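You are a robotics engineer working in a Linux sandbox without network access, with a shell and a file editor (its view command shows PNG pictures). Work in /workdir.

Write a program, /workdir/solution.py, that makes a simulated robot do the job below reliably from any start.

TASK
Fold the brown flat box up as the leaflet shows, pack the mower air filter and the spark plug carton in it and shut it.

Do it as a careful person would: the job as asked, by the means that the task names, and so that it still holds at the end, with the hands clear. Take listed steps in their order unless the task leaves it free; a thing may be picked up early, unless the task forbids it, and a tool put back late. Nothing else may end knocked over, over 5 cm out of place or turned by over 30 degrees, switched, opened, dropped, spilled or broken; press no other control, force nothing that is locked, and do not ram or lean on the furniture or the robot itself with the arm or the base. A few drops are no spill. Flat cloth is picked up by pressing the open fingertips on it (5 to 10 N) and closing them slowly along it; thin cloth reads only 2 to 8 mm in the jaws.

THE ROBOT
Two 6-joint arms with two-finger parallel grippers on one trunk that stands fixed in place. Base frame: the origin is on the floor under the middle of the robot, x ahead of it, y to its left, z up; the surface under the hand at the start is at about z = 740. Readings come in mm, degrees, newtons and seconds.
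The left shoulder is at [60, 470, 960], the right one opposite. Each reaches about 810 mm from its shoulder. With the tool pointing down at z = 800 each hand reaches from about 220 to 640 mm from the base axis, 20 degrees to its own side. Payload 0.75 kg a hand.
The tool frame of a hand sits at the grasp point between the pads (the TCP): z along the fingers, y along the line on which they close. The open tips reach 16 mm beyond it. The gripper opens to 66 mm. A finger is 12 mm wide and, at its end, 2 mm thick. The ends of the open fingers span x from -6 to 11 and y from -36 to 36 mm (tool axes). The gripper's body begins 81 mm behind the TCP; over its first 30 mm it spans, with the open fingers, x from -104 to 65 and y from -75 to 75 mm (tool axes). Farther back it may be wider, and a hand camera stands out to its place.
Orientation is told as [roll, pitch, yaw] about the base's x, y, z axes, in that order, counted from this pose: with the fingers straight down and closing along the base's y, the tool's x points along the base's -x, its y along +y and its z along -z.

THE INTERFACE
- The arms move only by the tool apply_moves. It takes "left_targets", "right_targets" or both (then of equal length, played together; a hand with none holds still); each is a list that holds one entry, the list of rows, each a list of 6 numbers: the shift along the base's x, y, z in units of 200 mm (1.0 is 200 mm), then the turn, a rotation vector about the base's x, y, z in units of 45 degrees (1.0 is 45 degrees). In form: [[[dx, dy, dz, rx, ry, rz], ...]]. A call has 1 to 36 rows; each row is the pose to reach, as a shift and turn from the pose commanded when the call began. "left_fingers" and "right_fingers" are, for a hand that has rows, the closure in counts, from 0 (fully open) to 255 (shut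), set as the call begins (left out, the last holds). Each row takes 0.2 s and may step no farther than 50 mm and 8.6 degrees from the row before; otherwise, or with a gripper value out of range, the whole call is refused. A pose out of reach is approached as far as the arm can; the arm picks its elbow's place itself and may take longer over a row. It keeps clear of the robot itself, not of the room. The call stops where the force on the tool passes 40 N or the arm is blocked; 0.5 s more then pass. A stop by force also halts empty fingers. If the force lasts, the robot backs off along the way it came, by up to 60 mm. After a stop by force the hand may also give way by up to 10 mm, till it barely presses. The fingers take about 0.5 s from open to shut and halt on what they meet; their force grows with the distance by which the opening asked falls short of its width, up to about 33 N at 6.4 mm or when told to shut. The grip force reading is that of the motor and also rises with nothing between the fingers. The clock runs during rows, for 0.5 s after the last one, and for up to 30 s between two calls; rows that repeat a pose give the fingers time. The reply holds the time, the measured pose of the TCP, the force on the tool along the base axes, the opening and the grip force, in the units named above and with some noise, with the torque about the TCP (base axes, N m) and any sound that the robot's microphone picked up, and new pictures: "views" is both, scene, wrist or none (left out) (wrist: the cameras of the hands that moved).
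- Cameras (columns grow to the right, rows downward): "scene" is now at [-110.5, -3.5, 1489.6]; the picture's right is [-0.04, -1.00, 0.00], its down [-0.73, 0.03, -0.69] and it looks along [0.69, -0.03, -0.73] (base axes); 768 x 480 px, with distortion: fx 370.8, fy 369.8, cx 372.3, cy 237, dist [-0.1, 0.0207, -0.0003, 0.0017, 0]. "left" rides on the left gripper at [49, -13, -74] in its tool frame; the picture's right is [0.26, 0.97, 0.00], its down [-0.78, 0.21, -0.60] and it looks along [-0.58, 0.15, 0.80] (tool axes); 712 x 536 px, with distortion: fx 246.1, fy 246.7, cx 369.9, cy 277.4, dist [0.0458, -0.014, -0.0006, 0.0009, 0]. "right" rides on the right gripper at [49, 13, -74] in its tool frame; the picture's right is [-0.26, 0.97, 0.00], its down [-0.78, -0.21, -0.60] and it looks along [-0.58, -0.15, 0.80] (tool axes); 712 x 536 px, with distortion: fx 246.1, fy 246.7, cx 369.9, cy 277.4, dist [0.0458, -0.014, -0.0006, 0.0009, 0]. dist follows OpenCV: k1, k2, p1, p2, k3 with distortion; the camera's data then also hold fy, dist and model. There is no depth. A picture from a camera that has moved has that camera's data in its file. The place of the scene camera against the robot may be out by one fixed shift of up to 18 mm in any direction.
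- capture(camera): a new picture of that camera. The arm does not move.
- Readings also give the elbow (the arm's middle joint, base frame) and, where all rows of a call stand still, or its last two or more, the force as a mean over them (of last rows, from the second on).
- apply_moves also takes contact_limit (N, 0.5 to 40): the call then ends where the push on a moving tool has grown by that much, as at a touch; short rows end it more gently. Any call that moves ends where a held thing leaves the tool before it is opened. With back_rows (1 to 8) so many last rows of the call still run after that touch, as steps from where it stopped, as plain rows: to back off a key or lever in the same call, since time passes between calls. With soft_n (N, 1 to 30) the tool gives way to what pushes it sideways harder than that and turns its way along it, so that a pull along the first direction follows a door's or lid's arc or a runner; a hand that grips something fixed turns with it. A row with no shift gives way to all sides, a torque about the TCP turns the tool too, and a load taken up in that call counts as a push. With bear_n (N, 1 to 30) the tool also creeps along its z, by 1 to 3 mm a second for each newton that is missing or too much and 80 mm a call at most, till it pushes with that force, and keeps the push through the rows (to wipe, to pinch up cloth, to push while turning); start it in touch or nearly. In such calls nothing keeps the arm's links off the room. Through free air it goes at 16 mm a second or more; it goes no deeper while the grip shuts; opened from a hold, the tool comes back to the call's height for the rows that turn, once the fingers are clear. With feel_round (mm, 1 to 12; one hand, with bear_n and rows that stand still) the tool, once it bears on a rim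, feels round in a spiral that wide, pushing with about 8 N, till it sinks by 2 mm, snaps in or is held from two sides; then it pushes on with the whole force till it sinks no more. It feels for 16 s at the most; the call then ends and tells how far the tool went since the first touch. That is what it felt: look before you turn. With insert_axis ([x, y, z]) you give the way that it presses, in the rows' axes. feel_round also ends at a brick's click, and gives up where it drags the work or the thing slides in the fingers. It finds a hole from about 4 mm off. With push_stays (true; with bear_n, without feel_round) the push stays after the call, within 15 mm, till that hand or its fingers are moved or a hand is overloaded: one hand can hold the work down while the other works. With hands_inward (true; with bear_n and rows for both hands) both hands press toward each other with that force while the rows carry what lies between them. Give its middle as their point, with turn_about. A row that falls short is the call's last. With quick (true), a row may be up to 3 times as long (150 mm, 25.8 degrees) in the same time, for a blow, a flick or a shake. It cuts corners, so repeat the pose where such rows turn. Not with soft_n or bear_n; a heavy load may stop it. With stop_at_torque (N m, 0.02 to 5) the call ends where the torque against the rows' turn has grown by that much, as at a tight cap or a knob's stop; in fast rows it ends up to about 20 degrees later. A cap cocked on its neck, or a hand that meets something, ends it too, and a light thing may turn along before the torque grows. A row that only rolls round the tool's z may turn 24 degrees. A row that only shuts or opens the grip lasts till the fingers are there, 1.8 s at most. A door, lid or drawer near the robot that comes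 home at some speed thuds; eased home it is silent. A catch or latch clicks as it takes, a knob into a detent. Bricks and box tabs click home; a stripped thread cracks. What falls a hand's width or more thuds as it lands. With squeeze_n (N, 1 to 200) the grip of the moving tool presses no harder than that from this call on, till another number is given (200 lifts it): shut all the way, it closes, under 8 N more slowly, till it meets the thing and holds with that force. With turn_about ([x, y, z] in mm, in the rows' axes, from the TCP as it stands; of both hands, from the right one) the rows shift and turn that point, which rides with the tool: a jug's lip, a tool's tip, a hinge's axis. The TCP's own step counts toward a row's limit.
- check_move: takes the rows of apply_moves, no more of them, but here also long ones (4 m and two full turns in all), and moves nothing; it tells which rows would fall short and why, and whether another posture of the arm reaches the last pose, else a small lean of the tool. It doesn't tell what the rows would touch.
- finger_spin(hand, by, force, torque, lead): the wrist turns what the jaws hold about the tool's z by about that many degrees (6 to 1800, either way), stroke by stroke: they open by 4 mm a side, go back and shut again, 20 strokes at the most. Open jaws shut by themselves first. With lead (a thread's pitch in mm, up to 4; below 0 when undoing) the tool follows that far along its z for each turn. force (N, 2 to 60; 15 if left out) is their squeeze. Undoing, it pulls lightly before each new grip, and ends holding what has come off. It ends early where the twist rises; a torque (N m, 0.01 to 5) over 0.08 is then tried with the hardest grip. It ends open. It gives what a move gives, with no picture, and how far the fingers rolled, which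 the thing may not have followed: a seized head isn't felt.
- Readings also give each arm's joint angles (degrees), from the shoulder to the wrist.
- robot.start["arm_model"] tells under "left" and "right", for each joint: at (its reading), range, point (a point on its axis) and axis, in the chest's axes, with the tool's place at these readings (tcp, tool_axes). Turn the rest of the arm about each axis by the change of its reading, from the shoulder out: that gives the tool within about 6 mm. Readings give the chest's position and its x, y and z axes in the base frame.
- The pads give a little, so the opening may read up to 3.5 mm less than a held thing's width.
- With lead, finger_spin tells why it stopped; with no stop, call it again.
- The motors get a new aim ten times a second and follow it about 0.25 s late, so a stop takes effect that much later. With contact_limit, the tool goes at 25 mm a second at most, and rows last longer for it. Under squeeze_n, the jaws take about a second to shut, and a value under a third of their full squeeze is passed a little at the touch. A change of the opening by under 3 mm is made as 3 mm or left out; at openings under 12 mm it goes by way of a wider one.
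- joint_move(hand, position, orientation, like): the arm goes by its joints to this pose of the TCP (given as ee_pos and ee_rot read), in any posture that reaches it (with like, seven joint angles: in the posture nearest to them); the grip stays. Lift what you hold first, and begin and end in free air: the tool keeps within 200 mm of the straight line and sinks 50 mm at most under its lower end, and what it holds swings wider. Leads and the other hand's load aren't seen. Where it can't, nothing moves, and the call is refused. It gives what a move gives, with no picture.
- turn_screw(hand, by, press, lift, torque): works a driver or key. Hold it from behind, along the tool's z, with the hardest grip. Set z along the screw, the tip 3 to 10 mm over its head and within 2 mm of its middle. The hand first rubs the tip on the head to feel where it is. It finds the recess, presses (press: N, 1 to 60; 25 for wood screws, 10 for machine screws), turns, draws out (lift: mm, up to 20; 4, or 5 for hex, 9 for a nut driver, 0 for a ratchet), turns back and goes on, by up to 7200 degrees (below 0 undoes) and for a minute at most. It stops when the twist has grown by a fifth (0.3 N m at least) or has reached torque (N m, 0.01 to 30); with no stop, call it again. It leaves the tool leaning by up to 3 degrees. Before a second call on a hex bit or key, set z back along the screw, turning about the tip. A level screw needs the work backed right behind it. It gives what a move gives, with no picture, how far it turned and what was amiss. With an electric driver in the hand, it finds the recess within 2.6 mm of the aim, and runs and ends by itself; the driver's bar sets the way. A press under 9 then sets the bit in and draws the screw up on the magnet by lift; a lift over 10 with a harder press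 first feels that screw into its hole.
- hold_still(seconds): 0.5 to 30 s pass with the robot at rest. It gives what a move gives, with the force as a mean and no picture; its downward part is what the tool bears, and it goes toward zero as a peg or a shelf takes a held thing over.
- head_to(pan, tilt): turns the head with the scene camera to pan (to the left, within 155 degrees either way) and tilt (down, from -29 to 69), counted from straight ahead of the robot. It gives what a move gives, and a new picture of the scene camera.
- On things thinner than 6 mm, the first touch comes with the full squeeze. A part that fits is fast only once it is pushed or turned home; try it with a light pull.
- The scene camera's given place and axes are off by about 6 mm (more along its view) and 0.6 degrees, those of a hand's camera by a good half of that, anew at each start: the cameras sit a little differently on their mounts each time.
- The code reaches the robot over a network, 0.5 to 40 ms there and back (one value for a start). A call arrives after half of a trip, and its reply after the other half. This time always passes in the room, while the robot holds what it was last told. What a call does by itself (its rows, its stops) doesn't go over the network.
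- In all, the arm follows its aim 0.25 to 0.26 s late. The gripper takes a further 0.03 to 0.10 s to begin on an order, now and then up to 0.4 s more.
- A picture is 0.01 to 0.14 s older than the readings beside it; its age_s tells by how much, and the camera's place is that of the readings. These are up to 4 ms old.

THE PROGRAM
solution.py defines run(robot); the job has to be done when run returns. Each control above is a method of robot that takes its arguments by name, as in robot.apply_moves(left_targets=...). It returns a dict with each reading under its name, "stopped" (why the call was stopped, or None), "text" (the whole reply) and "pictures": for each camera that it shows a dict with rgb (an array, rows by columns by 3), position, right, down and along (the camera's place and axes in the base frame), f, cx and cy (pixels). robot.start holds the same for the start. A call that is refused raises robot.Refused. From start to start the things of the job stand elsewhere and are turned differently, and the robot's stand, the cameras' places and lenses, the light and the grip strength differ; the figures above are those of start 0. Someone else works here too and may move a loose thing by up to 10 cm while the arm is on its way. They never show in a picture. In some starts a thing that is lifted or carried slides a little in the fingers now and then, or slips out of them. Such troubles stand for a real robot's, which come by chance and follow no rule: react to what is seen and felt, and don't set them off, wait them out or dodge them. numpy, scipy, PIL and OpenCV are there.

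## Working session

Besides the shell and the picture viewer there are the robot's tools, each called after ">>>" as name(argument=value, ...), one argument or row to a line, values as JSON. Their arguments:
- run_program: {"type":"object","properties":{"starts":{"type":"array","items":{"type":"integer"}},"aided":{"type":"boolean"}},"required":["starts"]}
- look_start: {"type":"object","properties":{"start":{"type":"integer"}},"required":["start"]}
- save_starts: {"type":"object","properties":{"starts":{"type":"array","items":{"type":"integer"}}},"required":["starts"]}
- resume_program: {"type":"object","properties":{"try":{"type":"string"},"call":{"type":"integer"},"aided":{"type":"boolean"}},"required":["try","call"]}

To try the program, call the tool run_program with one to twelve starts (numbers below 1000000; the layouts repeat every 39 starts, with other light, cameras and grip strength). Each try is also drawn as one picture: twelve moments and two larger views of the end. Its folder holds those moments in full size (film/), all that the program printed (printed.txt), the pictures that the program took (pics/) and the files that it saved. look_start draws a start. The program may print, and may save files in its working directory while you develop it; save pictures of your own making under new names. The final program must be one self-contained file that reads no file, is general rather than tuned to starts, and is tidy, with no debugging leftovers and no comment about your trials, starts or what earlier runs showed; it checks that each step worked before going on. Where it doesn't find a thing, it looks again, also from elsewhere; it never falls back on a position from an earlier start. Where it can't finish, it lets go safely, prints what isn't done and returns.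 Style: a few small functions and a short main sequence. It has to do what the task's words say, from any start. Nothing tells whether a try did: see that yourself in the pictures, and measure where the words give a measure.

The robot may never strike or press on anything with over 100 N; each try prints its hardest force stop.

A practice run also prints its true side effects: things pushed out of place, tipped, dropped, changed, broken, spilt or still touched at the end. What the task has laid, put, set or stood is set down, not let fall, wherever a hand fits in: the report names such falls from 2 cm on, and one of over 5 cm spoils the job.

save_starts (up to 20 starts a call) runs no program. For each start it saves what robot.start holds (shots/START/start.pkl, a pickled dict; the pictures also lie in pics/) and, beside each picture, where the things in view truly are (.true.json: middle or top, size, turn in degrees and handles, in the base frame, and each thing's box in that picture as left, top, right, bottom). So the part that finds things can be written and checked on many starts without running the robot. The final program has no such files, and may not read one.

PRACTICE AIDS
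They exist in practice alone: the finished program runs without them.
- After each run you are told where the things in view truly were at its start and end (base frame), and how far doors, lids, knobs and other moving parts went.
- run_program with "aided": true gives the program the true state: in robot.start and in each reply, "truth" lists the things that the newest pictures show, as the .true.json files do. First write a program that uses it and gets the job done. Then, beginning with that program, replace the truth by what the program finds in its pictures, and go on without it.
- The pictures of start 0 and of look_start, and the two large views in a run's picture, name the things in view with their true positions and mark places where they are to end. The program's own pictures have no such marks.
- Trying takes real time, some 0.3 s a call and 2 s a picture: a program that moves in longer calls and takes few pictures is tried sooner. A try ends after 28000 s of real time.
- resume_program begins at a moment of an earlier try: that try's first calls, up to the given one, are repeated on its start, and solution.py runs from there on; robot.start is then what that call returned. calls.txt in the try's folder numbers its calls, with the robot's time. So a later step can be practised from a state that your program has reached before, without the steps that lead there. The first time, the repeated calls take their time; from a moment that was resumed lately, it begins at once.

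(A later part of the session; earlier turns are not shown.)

>>> run_program(
  starts=[70,71,73,69,44,60,54,45],
  aided=true,
)

```text
start 70: the program ran to its end; ended at 1498 s after 746 calls; force stops 0; side effects: spares box roll is still touched; picture: runs/065_start70/film.png
truly, at the start (base frame, mm): brown flat box middle [261.0, 80.0, 741.0], turned 10.0 degrees; mower air filter middle [444.0, -126.0, 750.0], turned 46.0 degrees; brown flat box inside top [261.0, 82.0, 743.0], turned 10.0 degrees; spark plug carton middle [342.0, -314.0, 751.0], turned -72.0 degrees; brown flat box right side middle [375.0, 100.0, 741.0], turned to 0.0 degrees (shut 90.0, open 0.0); brown flat box right back ear middle [357.0, 204.0, 741.0], turned to 0.0 degrees (shut 90.0, open 0.0); brown flat box back wall middle [243.0, 185.0, 741.0], turned to -0.0 degrees (shut 90.0, open 0.0); brown flat box right front ear middle [394.0, -6.0, 741.0], turned to -0.0 degrees (shut 90.0, open 0.0); brown flat box front wall middle [279.0, -25.0, 741.0], turned to -0.0 degrees (shut 90.0, open 0.0); brown flat box wall top middle [284.0, -52.0, 741.0], turned to -0.0 degrees (shut 90.0, open 0.0); brown flat box inner wall middle [289.0, -79.0, 741.0], turned to -0.0 degrees (shut 90.0, open 0.0); brown flat box right lid wing middle [329.0, 305.0, 741.0], turned to 0.0 degrees (shut 90.0, open 0.0); brown flat box lid middle [225.0, 284.0, 741.0], turned to -0.0 degrees (shut 90.0, open 0.0); leaflet middle [671.0, 186.0, 873.0], turned -101.0 degrees; brown flat box lid flap middle [209.0, 379.0, 741.0], turned to 0.0 degrees (shut 90.0, open 0.0)
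truly, at the end (base frame, mm): brown flat box middle [346.0, -431.0, 898.0], turned 0.0 degrees; mower air filter middle [365.0, -413.0, 877.0], turned 78.0 degrees; brown flat box inside top [346.0, -429.0, 897.0], turned 0.0 degrees; spark plug carton middle [311.0, -409.0, 866.0], turned -80.0 degrees; brown flat box wall top middle [346.0, -403.0, 987.0], turned to 80.5 degrees (shut 90.0, open 0.0); brown flat box front wall middle [346.0, -428.0, 984.0], turned to 89.5 degrees (shut 90.0, open 0.0); brown flat box inner wall middle [346.0, -425.0, 977.0], turned to 98.6 degrees (shut 90.0, open 0.0); brown flat box right front ear middle [408.0, -428.0, 980.0], turned to 89.6 degrees (shut 90.0, open 0.0); brown flat box right side middle [437.0, -406.0, 905.0], turned to 91.1 degrees (shut 90.0, open 0.0); brown flat box left side middle [254.0, -407.0, 905.0], turned to 89.3 degrees (shut 90.0, open 0.0); brown flat box right back ear middle [409.0, -386.0, 828.0], turned to 87.4 degrees (shut 90.0, open 0.0); brown flat box left back ear middle [281.0, -386.0, 827.0], turned to 84.9 degrees (shut 90.0, open 0.0); brown flat box back wall middle [346.0, -390.0, 804.0], turned to 37.2 degrees (shut 90.0, open 0.0); brown flat box lid middle [345.0, -296.0, 771.0], turned to 23.9 degrees (shut 90.0, open 0.0); brown flat box right lid wing middle [432.0, -288.0, 789.0], turned to 90.4 degrees (shut 90.0, open 0.0); brown flat box left lid wing middle [257.0, -289.0, 789.0], turned to 86.2 degrees (shut 90.0, open 0.0)
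truly, parts that move: brown flat box right side turns from 90 (shut) to 0 (open) degrees: 0 at the start, 0 to 142.5 on the way, 91.1 at the end; brown flat box right back ear turns from 90 (shut) to 0 (open) degrees: 0 at the start, -17.6 to 151 on the way, 87.4 at the end; brown flat box back wall turns from 90 (shut) to 0 (open) degrees: -0 at the start, -1.9 to 90.5 on the way, 37.2 at the end; brown flat box right front ear turns from 90 (shut) to 0 (open) degrees: -0 at the start, -17.7 to 146 on the way, 89.6 at the end; brown flat box front wall turns from 90 (shut) to 0 (open) degrees: -0 at the start, -1.6 to 92.2 on the way, 89.5 at the end; brown flat box wall top turns from 90 (shut) to 0 (open) degrees: -0 at the start, -0.1 to 98.3 on the way, 80.5 at the end; brown flat box inner wall turns from 90 (shut) to 0 (open) degrees: -0 at the start, -0 to 106.5 on the way, 98.6 at the end; brown flat box right lid wing turns from 90 (shut) to 0 (open) degrees: 0 at the start, 0 to 151.6 on the way, 90.4 at the end
FAILED Trouble('the box is not found again')

start 71: the program ran to its end; ended at 1332 s after 684 calls; force stops 7, the hardest at 52 N; side effects: none; picture: runs/065_start71/film.png
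truly, at the start (base frame, mm): brown flat box middle [351.0, -9.0, 741.0], turned 22.0 degrees; mower air filter middle [505.0, -251.0, 750.0], turned -115.0 degrees; brown flat box inside top [350.0, -7.0, 743.0], turned 22.0 degrees; spark plug carton middle [294.0, -255.0, 751.0], turned 153.0 degrees; brown flat box back wall middle [311.0, 90.0, 741.0], turned to -0.0 degrees (shut 90.0, open 0.0); brown flat box right side middle [458.0, 35.0, 741.0], turned to 0.0 degrees (shut 90.0, open 0.0); brown flat box right back ear middle [418.0, 133.0, 741.0], turned to 0.0 degrees (shut 90.0, open 0.0); brown flat box left side middle [243.0, -53.0, 741.0], turned to 0.0 degrees (shut 90.0, open 0.0); brown flat box front wall middle [391.0, -107.0, 741.0], turned to -0.0 degrees (shut 90.0, open 0.0); brown flat box left back ear middle [204.0, 45.0, 741.0], turned to 0.0 degrees (shut 90.0, open 0.0); brown flat box lid middle [273.0, 183.0, 741.0], turned to -0.0 degrees (shut 90.0, open 0.0); brown flat box wall top middle [401.0, -133.0, 741.0], turned to -0.0 degrees (shut 90.0, open 0.0); brown flat box right front ear middle [499.0, -65.0, 741.0], turned to -0.0 degrees (shut 90.0, open 0.0); brown flat box right lid wing middle [370.0, 226.0, 741.0], turned to 0.0 degrees (shut 90.0, open 0.0); brown flat box left front ear middle [284.0, -152.0, 741.0], turned to -0.0 degrees (shut 90.0, open 0.0); brown flat box inner wall middle [412.0, -158.0, 741.0], turned to -0.0 degrees (shut 90.0, open 0.0)
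truly, at the end (base frame, mm): brown flat box middle [331.0, 86.0, 742.0], turned 8.0 degrees; mower air filter middle [505.0, -251.0, 750.0], turned -115.0 degrees; brown flat box inside top [330.0, 87.0, 743.0], turned 8.0 degrees; spark plug carton middle [304.0, -355.0, 751.0], turned 90.0 degrees; brown flat box right lid wing middle [390.0, 306.0, 760.0], turned to 84.9 degrees (shut 90.0, open 0.0); brown flat box lid middle [302.0, 291.0, 741.0], turned to 0.0 degrees (shut 90.0, open 0.0); brown flat box right back ear middle [383.0, 173.0, 766.0], turned to 88.8 degrees (shut 90.0, open 0.0); brown flat box lid flap middle [289.0, 387.0, 742.0], turned to 0.2 degrees (shut 90.0, open 0.0); brown flat box back wall middle [316.0, 191.0, 742.0], turned to -0.0 degrees (shut 90.0, open 0.0); brown flat box left back ear middle [256.0, 154.0, 766.0], turned to 90.1 degrees (shut 90.0, open 0.0); brown flat box left lid wing middle [197.0, 280.0, 742.0], turned to 0.1 degrees (shut 90.0, open 0.0); brown flat box right side middle [421.0, 98.0, 766.0], turned to 89.5 degrees (shut 90.0, open 0.0); brown flat box left side middle [240.0, 73.0, 766.0], turned to 89.7 degrees (shut 90.0, open 0.0); brown flat box wall top middle [341.0, 8.0, 791.0], turned to 80.3 degrees (shut 90.0, open 0.0); brown flat box right front ear middle [403.0, 17.0, 766.0], turned to 89.6 degrees (shut 90.0, open 0.0); brown flat box inner wall middle [341.0, 12.0, 768.0], turned to 98.7 degrees (shut 90.0, open 0.0)
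truly, parts that move: brown flat box back wall turns from 90 (shut) to 0 (open) degrees: -0 at the start, -1.2 to 0.7 on the way, -0 at the end; brown flat box right side turns from 90 (shut) to 0 (open) degrees: 0 at the start, 0 to 139.3 on the way, 89.5 at the end; brown flat box right back ear turns from 90 (shut) to 0 (open) degrees: 0 at the start, -9.9 to 149.6 on the way, 88.8 at the end; brown flat box left side turns from 90 (shut) to 0 (open) degrees: 0 at the start, 0 to 141.9 on the way, 89.7 at the end; brown flat box front wall turns from 90 (shut) to 0 (open) degrees: -0 at the start, -1.4 to 92.5 on the way, 89.5 at the end; brown flat box left back ear turns from 90 (shut) to 0 (open) degrees: 0 at the start, -15.9 to 152.7 on the way, 90.1 at the end; brown flat box lid turns from 90 (shut) to 0 (open) degrees: -0 at the start, -0.9 to 0.3 on the way, 0 at the end; brown flat box wall top turns from 90 (shut) to 0 (open) degrees: -0 at the start, -0.1 to 97.6 on the way, 80.3 at the end
FAILED Trouble('the wing+ does not stay up')

start 73: the program ran to its end; ended at 1793 s after 919 calls; force stops 2, the hardest at 41 N; side effects: none; picture: runs/065_start73/film.png
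truly, at the start (base frame, mm): brown flat box middle [285.0, 38.0, 741.0], turned -14.0 degrees; mower air filter middle [409.0, -241.0, 750.0], turned -155.0 degrees; brown flat box inside top [286.0, 40.0, 743.0], turned -14.0 degrees; spark plug carton middle [307.0, -240.0, 751.0], turned 80.0 degrees; brown flat box right side middle [398.0, 10.0, 741.0], turned to 0.0 degrees (shut 90.0, open 0.0); brown flat box back wall middle [311.0, 142.0, 741.0], turned to -0.0 degrees (shut 90.0, open 0.0); brown flat box right back ear middle [423.0, 113.0, 741.0], turned to 0.0 degrees (shut 90.0, open 0.0); brown flat box front wall middle [259.0, -65.0, 741.0], turned to -0.0 degrees (shut 90.0, open 0.0); brown flat box right front ear middle [372.0, -94.0, 741.0], turned to -0.0 degrees (shut 90.0, open 0.0); brown flat box left side middle [173.0, 67.0, 741.0], turned to 0.0 degrees (shut 90.0, open 0.0); brown flat box lid middle [336.0, 240.0, 741.0], turned to 0.0 degrees (shut 90.0, open 0.0); brown flat box left back ear middle [198.0, 169.0, 741.0], turned to 0.0 degrees (shut 90.0, open 0.0); brown flat box right lid wing middle [439.0, 217.0, 741.0], turned to 0.0 degrees (shut 90.0, open 0.0); brown flat box wall top middle [253.0, -92.0, 741.0], turned to -0.0 degrees (shut 90.0, open 0.0); leaflet middle [624.0, 62.0, 873.0], turned -93.0 degrees; brown flat box inner wall middle [246.0, -118.0, 741.0], turned to 0.0 degrees (shut 90.0, open 0.0)
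truly, at the end (base frame, mm): brown flat box middle [368.0, 40.0, 741.0], turned -2.0 degrees; mower air filter middle [389.0, 43.0, 753.0], turned 88.0 degrees; brown flat box inside top [368.0, 41.0, 743.0], turned -2.0 degrees; brown flat box back wall middle [370.0, 122.0, 766.0], turned to 87.6 degrees (shut 90.0, open 0.0); brown flat box right back ear middle [434.0, 116.0, 766.0], turned to 89.4 degrees (shut 90.0, open 0.0); brown flat box wall top middle [365.0, -39.0, 791.0], turned to 88.5 degrees (shut 90.0, open 0.0); brown flat box lid middle [368.0, 47.0, 787.0], turned to 94.9 degrees (shut 90.0, open 0.0); brown flat box front wall middle [365.0, -42.0, 766.0], turned to 89.4 degrees (shut 90.0, open 0.0); brown flat box left lid wing middle [281.0, 47.0, 768.0], turned to 91.2 degrees (shut 90.0, open 0.0); brown flat box inner wall middle [365.0, -35.0, 767.0], turned to 90.7 degrees (shut 90.0, open 0.0); brown flat box right front ear middle [428.0, -41.0, 766.0], turned to 89.6 degrees (shut 90.0, open 0.0); brown flat box left side middle [276.0, 42.0, 766.0], turned to 89.7 degrees (shut 90.0, open 0.0); brown flat box lid flap middle [366.0, -31.0, 764.0], turned to 84.8 degrees (shut 90.0, open 0.0)
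truly, parts that move: brown flat box right side turns from 90 (shut) to 0 (open) degrees: 0 at the start, 0 to 136.4 on the way, 90 at the end; brown flat box back wall turns from 90 (shut) to 0 (open) degrees: -0 at the start, -3.1 to 90.5 on the way, 87.6 at the end; brown flat box right back ear turns from 90 (shut) to 0 (open) degrees: 0 at the start, -3.9 to 151.4 on the way, 89.4 at the end; brown flat box front wall turns from 90 (shut) to 0 (open) degrees: -0 at the start, -2.7 to 92.7 on the way, 89.4 at the end; brown flat box right front ear turns from 90 (shut) to 0 (open) degrees: -0 at the start, -3.9 to 145 on the way, 89.6 at the end; brown flat box left side turns from 90 (shut) to 0 (open) degrees: 0 at the start, 0 to 144.5 on the way, 89.7 at the end; brown flat box lid turns from 90 (shut) to 0 (open) degrees: 0 at the start, -2.5 to 94.9 on the way, 94.9 at the end; brown flat box left back ear turns from 90 (shut) to 0 (open) degrees: 0 at the start, -22.7 to 153.9 on the way, 90.1 at the end
done

start 69: the program ran to its end; ended at 404 s after 174 calls; force stops 0; side effects: none; picture: runs/065_start69/film.png
truly, at the start (base frame, mm): brown flat box middle [331.0, 191.0, 741.0], turned -19.0 degrees; mower air filter middle [515.0, -110.0, 750.0], turned -141.0 degrees; brown flat box inside top [331.0, 193.0, 743.0], turned -19.0 degrees; spark plug carton middle [350.0, -42.0, 751.0], turned 179.0 degrees; brown flat box inner wall middle [278.0, 39.0, 741.0], turned to 0.0 degrees (shut 90.0, open 0.0); brown flat box right front ear middle [405.0, 52.0, 741.0], turned to -0.0 degrees (shut 90.0, open 0.0); brown flat box wall top middle [287.0, 64.0, 741.0], turned to -0.0 degrees (shut 90.0, open 0.0);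 brown flat box front wall middle [296.0, 91.0, 741.0], turned to -0.0 degrees (shut 90.0, open 0.0); brown flat box back wall middle [365.0, 292.0, 741.0], turned to -0.0 degrees (shut 90.0, open 0.0); brown flat box right side middle [440.0, 153.0, 741.0], turned to 0.0 degrees (shut 90.0, open 0.0); brown flat box right back ear middle [475.0, 253.0, 741.0], turned to 0.0 degrees (shut 90.0, open 0.0); brown flat box left side middle [221.0, 229.0, 741.0], turned to 0.0 degrees (shut 90.0, open 0.0); brown flat box left back ear middle [256.0, 329.0, 741.0], turned to 0.0 degrees (shut 90.0, open 0.0); brown flat box lid middle [398.0, 387.0, 741.0], turned to 0.0 degrees (shut 90.0, open 0.0); leaflet middle [635.0, 277.0, 873.0], turned -93.0 degrees; brown flat box right lid wing middle [499.0, 356.0, 741.0], turned to 0.0 degrees (shut 90.0, open 0.0)
truly, at the end (base frame, mm): brown flat box middle [331.0, 191.0, 741.0], turned -19.0 degrees; mower air filter middle [481.0, -342.0, 750.0], turned -90.0 degrees; brown flat box inside top [331.0, 193.0, 743.0], turned -19.0 degrees; spark plug carton middle [350.0, -42.0, 751.0], turned 179.0 degrees; brown flat box left lid wing middle [299.0, 425.0, 741.0], turned to 0.0 degrees (shut 90.0, open 0.0); brown flat box lid middle [398.0, 387.0, 741.0], turned to 0.0 degrees (shut 90.0, open 0.0); brown flat box back wall middle [365.0, 292.0, 741.0], turned to -0.0 degrees (shut 90.0, open 0.0); brown flat box left back ear middle [256.0, 329.0, 741.0], turned to 0.0 degrees (shut 90.0, open 0.0); brown flat box lid flap middle [430.0, 478.0, 741.0], turned to 0.0 degrees (shut 90.0, open 0.0); brown flat box right lid wing middle [499.0, 356.0, 741.0], turned to 0.0 degrees (shut 90.0, open 0.0); brown flat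 box right back ear middle [475.0, 253.0, 741.0], turned to 0.0 degrees (shut 90.0, open 0.0); brown flat box left side middle [221.0, 229.0, 741.0], turned to 0.0 degrees (shut 90.0, open 0.0); leaflet middle [635.0, 277.0, 873.0], turned -93.0 degrees; brown flat box right side middle [440.0, 153.0, 741.0], turned to 0.0 degrees (shut 90.0, open 0.0); brown flat box front wall middle [296.0, 91.0, 741.0], turned to -0.0 degrees (shut 90.0, open 0.0); brown flat box left front ear middle [186.0, 128.0, 741.0], turned to -0.0 degrees (shut 90.0, open 0.0)
truly, parts that move: brown flat box inner wall turns from 90 (shut) to 0 (open) degrees: 0 at the start, 0 to 0 on the way, 0 at the end; brown flat box right front ear turns from 90 (shut) to 0 (open) degrees: -0 at the start, -0 to -0 on the way, -0 at the end; brown flat box wall top turns from 90 (shut) to 0 (open) degrees: -0 at the start, -0 to -0 on the way, -0 at the end; brown flat box front wall turns from 90 (shut) to 0 (open) degrees: -0 at the start, -0 to -0 on the way, -0 at the end; brown flat box back wall turns from 90 (shut) to 0 (open) degrees: -0 at the start, -0 to -0 on the way, -0 at the end; brown flat box right side turns from 90 (shut) to 0 (open) degrees: 0 at the start, 0 to 0 on the way, 0 at the end; brown flat box right back ear turns from 90 (shut) to 0 (open) degrees: 0 at the start, 0 to 0 on the way, 0 at the end; brown flat box left side turns from 90 (shut) to 0 (open) degrees: 0 at the start, 0 to 0 on the way, 0 at the end
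FAILED Trouble('the spark plug carton cannot be moved')

start 44: the program ran to its end; ended at 1584 s after 780 calls; force stops 1, the hardest at 40 N; side effects: none; picture: runs/065_start44/film.png
truly, at the start (base frame, mm): brown flat box middle [342.0, 196.0, 741.0], turned 29.0 degrees; mower air filter middle [410.0, -107.0, 750.0], turned -73.0 degrees; brown flat box inside top [342.0, 197.0, 743.0], turned 29.0 degrees; spark plug carton middle [297.0, -127.0, 751.0], turned -179.0 degrees; brown flat box right back ear middle [393.0, 344.0, 741.0], turned to 0.0 degrees (shut 90.0, open 0.0); brown flat box right side middle [444.0, 252.0, 741.0], turned to 0.0 degrees (shut 90.0, open 0.0); brown flat box back wall middle [291.0, 289.0, 741.0], turned to -0.0 degrees (shut 90.0, open 0.0); brown flat box right lid wing middle [333.0, 431.0, 741.0], turned to 0.0 degrees (shut 90.0, open 0.0); brown flat box lid middle [242.0, 377.0, 741.0], turned to 0.0 degrees (shut 90.0, open 0.0); brown flat box left front ear middle [293.0, 45.0, 741.0], turned to -0.0 degrees (shut 90.0, open 0.0); brown flat box right front ear middle [496.0, 158.0, 741.0], turned to -0.0 degrees (shut 90.0, open 0.0); brown flat box left back ear middle [190.0, 232.0, 741.0], turned to 0.0 degrees (shut 90.0, open 0.0); brown flat box front wall middle [394.0, 103.0, 741.0], turned to -0.0 degrees (shut 90.0, open 0.0); brown flat box left side middle [241.0, 139.0, 741.0], turned to 0.0 degrees (shut 90.0, open 0.0); brown flat box lid flap middle [196.0, 462.0, 741.0], turned to -0.0 degrees (shut 90.0, open 0.0); brown flat box inner wall middle [421.0, 54.0, 741.0], turned to 0.0 degrees (shut 90.0, open 0.0)
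truly, at the end (base frame, mm): brown flat box middle [304.0, 54.0, 742.0], turned 0.0 degrees; mower air filter middle [482.0, -335.0, 750.0], turned -90.0 degrees; brown flat box inside top [304.0, 55.0, 743.0], turned 0.0 degrees; spark plug carton middle [303.0, -353.0, 751.0], turned 90.0 degrees; brown flat box lid flap middle [304.0, 357.0, 742.0], turned to 0.2 degrees (shut 90.0, open 0.0); brown flat box lid middle [304.0, 261.0, 741.0], turned to 0.0 degrees (shut 90.0, open 0.0); brown flat box right lid wing middle [410.0, 264.0, 742.0], turned to 0.1 degrees (shut 90.0, open 0.0); brown flat box left lid wing middle [198.0, 264.0, 742.0], turned to 0.1 degrees (shut 90.0, open 0.0); brown flat box right back ear middle [379.0, 132.0, 774.0], turned to 89.1 degrees (shut 90.0, open 0.0); brown flat box back wall middle [304.0, 160.0, 742.0], turned to -0.0 degrees (shut 90.0, open 0.0); brown flat box left back ear middle [229.0, 132.0, 774.0], turned to 89.4 degrees (shut 90.0, open 0.0); brown flat box wall top middle [305.0, -75.0, 756.0], turned to 88.1 degrees (shut 90.0, open 0.0); brown flat box right side middle [405.0, 54.0, 765.0], turned to 69.2 degrees (shut 90.0, open 0.0); brown flat box inner wall middle [305.0, -50.0, 756.0], turned to 85.9 degrees (shut 90.0, open 0.0); brown flat box front wall middle [305.0, -52.0, 747.0], turned to 13.0 degrees (shut 90.0, open 0.0); brown flat box right front ear middle [377.0, -24.0, 775.0], turned to 90.4 degrees (shut 90.0, open 0.0)
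truly, parts that move: brown flat box right back ear turns from 90 (shut) to 0 (open) degrees: 0 at the start, -13.2 to 151.8 on the way, 89.1 at the end; brown flat box right side turns from 90 (shut) to 0 (open) degrees: 0 at the start, 0 to 140.9 on the way, 69.2 at the end; brown flat box back wall turns from 90 (shut) to 0 (open) degrees: -0 at the start, -1.5 to 0.5 on the way, -0 at the end; brown flat box right lid wing turns from 90 (shut) to 0 (open) degrees: 0 at the start, 0 to 0.1 on the way, 0.1 at the end; brown flat box lid turns from 90 (shut) to 0 (open) degrees: 0 at the start, 0 to 0.2 on the way, 0 at the end; brown flat box left front ear turns from 90 (shut) to 0 (open) degrees: -0 at the start, -20.4 to 147.9 on the way, 87.9 at the end; brown flat box right front ear turns from 90 (shut) to 0 (open) degrees: -0 at the start, -13.3 to 145.6 on the way, 90.4 at the end; brown flat box left back ear turns from 90 (shut) to 0 (open) degrees: 0 at the start, -20.4 to 154.7 on the way, 89.4 at the end
FAILED Trouble("the inner wall's tabs do not click home")

start 60: the program ran to its end; ended at 1209 s after 611 calls; force stops 5, the hardest at 44 N; side effects: spares box lid is still touched; spares box right dust is still touched; picture: runs/065_start60/film.png
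truly, at the start (base frame, mm): brown flat box middle [462.0, 165.0, 741.0], turned -8.0 degrees; mower air filter middle [355.0, -94.0, 750.0], turned 161.0 degrees; brown flat box inside top [462.0, 166.0, 743.0], turned -8.0 degrees; spark plug carton middle [502.0, -179.0, 751.0], turned 151.0 degrees; brown flat box left front ear middle [333.0, 74.0, 741.0], turned to -0.0 degrees (shut 90.0, open 0.0); brown flat box left side middle [347.0, 180.0, 741.0], turned to 0.0 degrees (shut 90.0, open 0.0); brown flat box front wall middle [448.0, 59.0, 741.0], turned to -0.0 degrees (shut 90.0, open 0.0); brown flat box wall top middle [444.0, 32.0, 741.0], turned to -0.0 degrees (shut 90.0, open 0.0); brown flat box left back ear middle [361.0, 285.0, 741.0], turned to 0.0 degrees (shut 90.0, open 0.0); brown flat box inner wall middle [440.0, 5.0, 741.0], turned to 0.0 degrees (shut 90.0, open 0.0); brown flat box back wall middle [476.0, 270.0, 741.0], turned to -0.0 degrees (shut 90.0, open 0.0); brown flat box right front ear middle [563.0, 43.0, 741.0], turned to -0.0 degrees (shut 90.0, open 0.0); brown flat box right side middle [577.0, 149.0, 741.0], turned to 0.0 degrees (shut 90.0, open 0.0); brown flat box left lid wing middle [385.0, 387.0, 741.0], turned to 0.0 degrees (shut 90.0, open 0.0); brown flat box right back ear middle [591.0, 254.0, 741.0], turned to 0.0 degrees (shut 90.0, open 0.0); brown flat box lid middle [490.0, 370.0, 741.0], turned to 0.0 degrees (shut 90.0, open 0.0)
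truly, at the end (base frame, mm): brown flat box middle [325.0, 87.0, 742.0], turned 1.0 degrees; mower air filter middle [301.0, -331.0, 750.0], turned 90.0 degrees; brown flat box inside top [325.0, 89.0, 743.0], turned 1.0 degrees; spark plug carton middle [502.0, -179.0, 751.0], turned 151.0 degrees; brown flat box lid middle [320.0, 294.0, 741.0], turned to 0.0 degrees (shut 90.0, open 0.0); brown flat box lid flap middle [318.0, 391.0, 742.0], turned to 0.1 degrees (shut 90.0, open 0.0); brown flat box back wall middle [323.0, 193.0, 742.0], turned to -0.0 degrees (shut 90.0, open 0.0); brown flat box right back ear middle [387.0, 167.0, 766.0], turned to 88.8 degrees (shut 90.0, open 0.0); brown flat box left lid wing middle [214.0, 295.0, 742.0], turned to 0.0 degrees (shut 90.0, open 0.0); brown flat box left back ear middle [259.0, 164.0, 767.0], turned to 89.6 degrees (shut 90.0, open 0.0); brown flat box right side middle [416.0, 89.0, 766.0], turned to 90.4 degrees (shut 90.0, open 0.0); brown flat box left side middle [233.0, 85.0, 766.0], turned to 88.8 degrees (shut 90.0, open 0.0); brown flat box right front ear middle [389.0, 10.0, 766.0], turned to 89.6 degrees (shut 90.0, open 0.0); brown flat box inner wall middle [327.0, 12.0, 768.0], turned to 98.8 degrees (shut 90.0, open 0.0); brown flat box wall top middle [327.0, 9.0, 791.0], turned to 80.3 degrees (shut 90.0, open 0.0); brown flat box front wall middle [327.0, 5.0, 766.0], turned to 89.5 degrees (shut 90.0, open 0.0)
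truly, parts that move: brown flat box left front ear turns from 90 (shut) to 0 (open) degrees: -0 at the start, -18.2 to 145.6 on the way, 89.6 at the end; brown flat box left side turns from 90 (shut) to 0 (open) degrees: 0 at the start, 0 to 142.7 on the way, 88.8 at the end; brown flat box front wall turns from 90 (shut) to 0 (open) degrees: -0 at the start, -2.1 to 93.4 on the way, 89.5 at the end; brown flat box wall top turns from 90 (shut) to 0 (open) degrees: -0 at the start, -0.1 to 98.5 on the way, 80.3 at the end; brown flat box left back ear turns from 90 (shut) to 0 (open) degrees: 0 at the start, -18.2 to 154.2 on the way, 89.6 at the end; brown flat box inner wall turns from 90 (shut) to 0 (open) degrees: 0 at the start, 0 to 108.9 on the way, 98.8 at the end; brown flat box back wall turns from 90 (shut) to 0 (open) degrees: -0 at the start, -1.5 to 0.9 on the way, -0 at the end; brown flat box right front ear turns from 90 (shut) to 0 (open) degrees: -0 at the start, -8.8 to 143.7 on the way, 89.6 at the end
FAILED Trouble('the left arm cannot follow its path at [390. 304. 767.]')

start 54: the program ran to its end; ended at 1710 s after 869 calls; force stops 5, the hardest at 48 N; side effects: none; picture: runs/065_start54/film.png
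truly, at the start (base frame, mm): brown flat box middle [408.0, 246.0, 741.0], turned 16.0 degrees; mower air filter middle [333.0, -150.0, 750.0], turned 124.0 degrees; brown flat box inside top [407.0, 248.0, 743.0], turned 16.0 degrees; spark plug carton middle [310.0, -24.0, 751.0], turned -10.0 degrees; brown flat box left front ear middle [326.0, 111.0, 741.0], turned to -0.0 degrees (shut 90.0, open 0.0); brown flat box inner wall middle [453.0, 91.0, 741.0], turned to 0.0 degrees (shut 90.0, open 0.0); brown flat box back wall middle [378.0, 348.0, 741.0], turned to -0.0 degrees (shut 90.0, open 0.0); brown flat box right back ear middle [490.0, 380.0, 741.0], turned to 0.0 degrees (shut 90.0, open 0.0); brown flat box wall top middle [445.0, 117.0, 741.0], turned to -0.0 degrees (shut 90.0, open 0.0); brown flat box right lid wing middle [451.0, 478.0, 741.0], turned to 0.0 degrees (shut 90.0, open 0.0); brown flat box lid middle [350.0, 445.0, 741.0], turned to 0.0 degrees (shut 90.0, open 0.0); brown flat box front wall middle [437.0, 144.0, 741.0], turned to -0.0 degrees (shut 90.0, open 0.0); brown flat box right side middle [520.0, 278.0, 741.0], turned to 0.0 degrees (shut 90.0, open 0.0); brown flat box left back ear middle [267.0, 316.0, 741.0], turned to 0.0 degrees (shut 90.0, open 0.0); brown flat box left lid wing middle [248.0, 419.0, 741.0], turned to 0.0 degrees (shut 90.0, open 0.0); brown flat box left side middle [296.0, 214.0, 741.0], turned to 0.0 degrees (shut 90.0, open 0.0)
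truly, at the end (base frame, mm): brown flat box middle [364.0, 33.0, 741.0], turned -3.0 degrees; mower air filter middle [385.0, 38.0, 753.0], turned 87.0 degrees; brown flat box inside top [364.0, 35.0, 743.0], turned -3.0 degrees; brown flat box back wall middle [368.0, 116.0, 766.0], turned to 87.6 degrees (shut 90.0, open 0.0); brown flat box right back ear middle [431.0, 108.0, 765.0], turned to 89.5 degrees (shut 90.0, open 0.0); brown flat box wall top middle [360.0, -45.0, 791.0], turned to 83.0 degrees (shut 90.0, open 0.0); brown flat box lid middle [364.0, 40.0, 788.0], turned to 93.9 degrees (shut 90.0, open 0.0); brown flat box front wall middle [360.0, -49.0, 766.0], turned to 89.5 degrees (shut 90.0, open 0.0); brown flat box inner wall middle [360.0, -41.0, 767.0], turned to 96.1 degrees (shut 90.0, open 0.0); brown flat box left lid wing middle [277.0, 42.0, 770.0], turned to 90.4 degrees (shut 90.0, open 0.0); brown flat box right front ear middle [422.0, -48.0, 765.0], turned to 89.6 degrees (shut 90.0, open 0.0); brown flat box lid flap middle [361.0, -37.0, 766.0], turned to 85.8 degrees (shut 90.0, open 0.0); brown flat box left side middle [272.0, 38.0, 766.0], turned to 89.4 degrees (shut 90.0, open 0.0); leaflet middle [700.0, 193.0, 873.0], turned -108.0 degrees
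truly, parts that move: brown flat box left front ear turns from 90 (shut) to 0 (open) degrees: -0 at the start, -9.5 to 147.2 on the way, 89.6 at the end; brown flat box inner wall turns from 90 (shut) to 0 (open) degrees: 0 at the start, 0 to 109 on the way, 96.1 at the end; brown flat box back wall turns from 90 (shut) to 0 (open) degrees: -0 at the start, -1.5 to 90.5 on the way, 87.6 at the end; brown flat box right back ear turns from 90 (shut) to 0 (open) degrees: 0 at the start, -7.3 to 152 on the way, 89.5 at the end; brown flat box wall top turns from 90 (shut) to 0 (open) degrees: -0 at the start, -0.1 to 98.4 on the way, 83 at the end; brown flat box right lid wing turns from 90 (shut) to 0 (open) degrees: 0 at the start, 0 to 166.1 on the way, 98.9 at the end; brown flat box lid turns from 90 (shut) to 0 (open) degrees: 0 at the start, -0.5 to 93.9 on the way, 93.9 at the end; brown flat box front wall turns from 90 (shut) to 0 (open) degrees: -0 at the start, -2.2 to 93.5 on the way, 89.5 at the end
done

start 45: the program ran to its end; ended at 1939 s after 1012 calls; force stops 3, the hardest at 45 N; side effects: none; picture: runs/065_start45/film.png
truly, at the start (base frame, mm): brown flat box middle [339.0, 129.0, 741.0], turned 35.0 degrees; mower air filter middle [542.0, -98.0, 750.0], turned -34.0 degrees; brown flat box inside top [338.0, 130.0, 743.0], turned 35.0 degrees; spark plug carton middle [369.0, -224.0, 751.0], turned 145.0 degrees; brown flat box right side middle [433.0, 196.0, 741.0], turned to 0.0 degrees (shut 90.0, open 0.0); brown flat box front wall middle [400.0, 42.0, 741.0], turned to -0.0 degrees (shut 90.0, open 0.0); brown flat box right front ear middle [495.0, 108.0, 741.0], turned to -0.0 degrees (shut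 90.0, open 0.0); brown flat box wall top middle [416.0, 20.0, 741.0], turned to -0.0 degrees (shut 90.0, open 0.0); brown flat box back wall middle [277.0, 216.0, 741.0], turned to -0.0 degrees (shut 90.0, open 0.0); brown flat box right back ear middle [372.0, 282.0, 741.0], turned to 0.0 degrees (shut 90.0, open 0.0); brown flat box inner wall middle [432.0, -3.0, 741.0], turned to -0.0 degrees (shut 90.0, open 0.0); brown flat box left side middle [244.0, 62.0, 741.0], turned to 0.0 degrees (shut 90.0, open 0.0); brown flat box left front ear middle [306.0, -26.0, 741.0], turned to -0.0 degrees (shut 90.0, open 0.0); leaflet middle [663.0, 208.0, 873.0], turned -92.0 degrees; brown flat box lid middle [219.0, 298.0, 741.0], turned to -0.0 degrees (shut 90.0, open 0.0); brown flat box right lid wing middle [303.0, 362.0, 741.0], turned to 0.0 degrees (shut 90.0, open 0.0)
truly, at the end (base frame, mm): brown flat box middle [369.0, 35.0, 741.0], turned -1.0 degrees; mower air filter middle [391.0, 42.0, 753.0], turned -92.0 degrees; brown flat box inside top [369.0, 37.0, 743.0], turned -1.0 degrees; brown flat box back wall middle [371.0, 117.0, 766.0], turned to 89.3 degrees (shut 90.0, open 0.0); brown flat box right back ear middle [435.0, 112.0, 766.0], turned to 89.6 degrees (shut 90.0, open 0.0); leaflet middle [663.0, 208.0, 873.0], turned -92.0 degrees; brown flat box wall top middle [368.0, -43.0, 791.0], turned to 89.4 degrees (shut 90.0, open 0.0); brown flat box lid middle [369.0, 41.0, 788.0], turned to 92.8 degrees (shut 90.0, open 0.0); brown flat box front wall middle [368.0, -46.0, 766.0], turned to 89.4 degrees (shut 90.0, open 0.0); brown flat box left lid wing middle [282.0, 40.0, 769.0], turned to 87.8 degrees (shut 90.0, open 0.0); brown flat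 box inner wall middle [368.0, -39.0, 766.0], turned to 89.8 degrees (shut 90.0, open 0.0); brown flat box left side middle [278.0, 37.0, 766.0], turned to 89.5 degrees (shut 90.0, open 0.0); brown flat box right front ear middle [430.0, -44.0, 766.0], turned to 89.6 degrees (shut 90.0, open 0.0); brown flat box right side middle [461.0, 33.0, 766.0], turned to 90.6 degrees (shut 90.0, open 0.0)
truly, parts that move: brown flat box right side turns from 90 (shut) to 0 (open) degrees: 0 at the start, 0 to 140.3 on the way, 90.6 at the end; brown flat box front wall turns from 90 (shut) to 0 (open) degrees: -0 at the start, -2.2 to 93 on the way, 89.4 at the end; brown flat box right front ear turns from 90 (shut) to 0 (open) degrees: -0 at the start, -12 to 145.3 on the way, 89.6 at the end; brown flat box wall top turns from 90 (shut) to 0 (open) degrees: -0 at the start, -0.1 to 96.4 on the way, 89.4 at the end; brown flat box back wall turns from 90 (shut) to 0 (open) degrees: -0 at the start, -1 to 90.5 on the way, 89.3 at the end; brown flat box right back ear turns from 90 (shut) to 0 (open) degrees: 0 at the start, -12 to 154.6 on the way, 89.6 at the end; brown flat box inner wall turns from 90 (shut) to 0 (open) degrees: -0 at the start, -0 to 108.5 on the way, 89.8 at the end; brown flat box left side turns from 90 (shut) to 0 (open) degrees: 0 at the start, 0 to 144 on the way, 89.5 at the end
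done
```

```bash
cd /workdir && ls && cat dev/l3.sh dev/l2.sh dev/m.sh && wc -l src/*.py
```

```text
dev
pics
runs
shots
solution.py
src
src_055
src_057
src_061
src_064
start0
tmp
#!/bin/bash
# very short log: steps, pinch results, stops, bad looks
for g in $(ls -d /workdir/runs/$1*/log.txt); do python3 - "$g" <<'PY'
import sys,re
out=[];last=''
for l in open(sys.argv[1]):
    if l.startswith('STATE before'):
        m=re.match(r'STATE before (\S+) *(\S*).*call (\d+) clock (\d+)',l);n=m[1]
        if n in('survey','clear_space','fold_sides','fold_ears','roll_front','crease_lid','raise_lid','pack','shut_lid','end'): out.append(f'\n[{n} {m[3]} t{m[4]}]')
        elif n=='pinch':
            if last!=m[2]: out.append(f'{m[2]}@{m[3]}:')
            last=m[2]
        elif n!='slide_box': out.append(f'{n}@{m[3]}');last=''
    elif l.startswith('LOOK'):
        if 'BAD' in l: out.append('BAD'+re.search(r'\[[\d, ]+\]',l)[0])
        else:
            if last and (m:=re.search(re.escape(last)+r'=(-?\d+)',l.split('|')[0])): out.append(m[1])
            out+= [x for x in re.findall(r'!!.+?=-?\d+',l) if 'ear' not in x and x not in out[-4:]]
    elif l.startswith('STOP'): out.append('(F'+re.search(r'at (\d+) N',l)[1]+')' if ' N ' in l and 'limit' in l else '(slip)' if 'left the tool' in l else '('+l[5:70].strip()+')')
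    elif l.startswith('HEARD'): out.append('<'+l[6:].strip()+'>')
    elif l.startswith('CAL'): out.append(' '.join(l.split()[:3]))
    elif l.startswith('ITEM') and 'None' in l: out.append('noitem'+l.split()[1])
    elif 'Trouble' in l and 'raise' not in l or 'Error' in l or l.startswith('DONE'): out.append(l.strip())
print(sys.argv[1].split('/')[3],' '.join(out))
PY
done
#!/bin/bash
# l2.sh run [all]: short log
f=$(ls -d /workdir/runs/$1*/log.txt)
for g in $f; do echo "== $g"; if [ -n "$2" ]; then sed -n "/$2/,/${3:-ZZZZ}/p" $g | sed 's/\. / /g;s/\.\]/]/g;s/  */ /g' | cut -c1-200; else grep -v '^  [lr] \|^    \|^  File' $g | sed 's/  */ /g;s/ cpu.*//;s/STATE before/>/;s/ real.*//' | cut -c1-200; fi; done
#!/bin/bash
# m.sh final | m.sh 'body of main(rig)'
cd /workdir
if [ "$1" = final ]; then cat src/*.py > solution.py; else (cat src/*.py dev/wrap.py; echo "def main(rig):"; echo "$1" | sed 's/^/    /') > solution.py; fi
python3 -c "compile(open('/workdir/solution.py').read(),'s','exec')"
  231 src/a_base.py
  329 src/b_vis.py
  239 src/c_mot.py
   80 src/d_cal.py
  182 src/e_items.py
  216 src/f_fold.py
  134 src/g_front.py
  134 src/h_lid.py
   30 src/i_main.py
 1575 total
```

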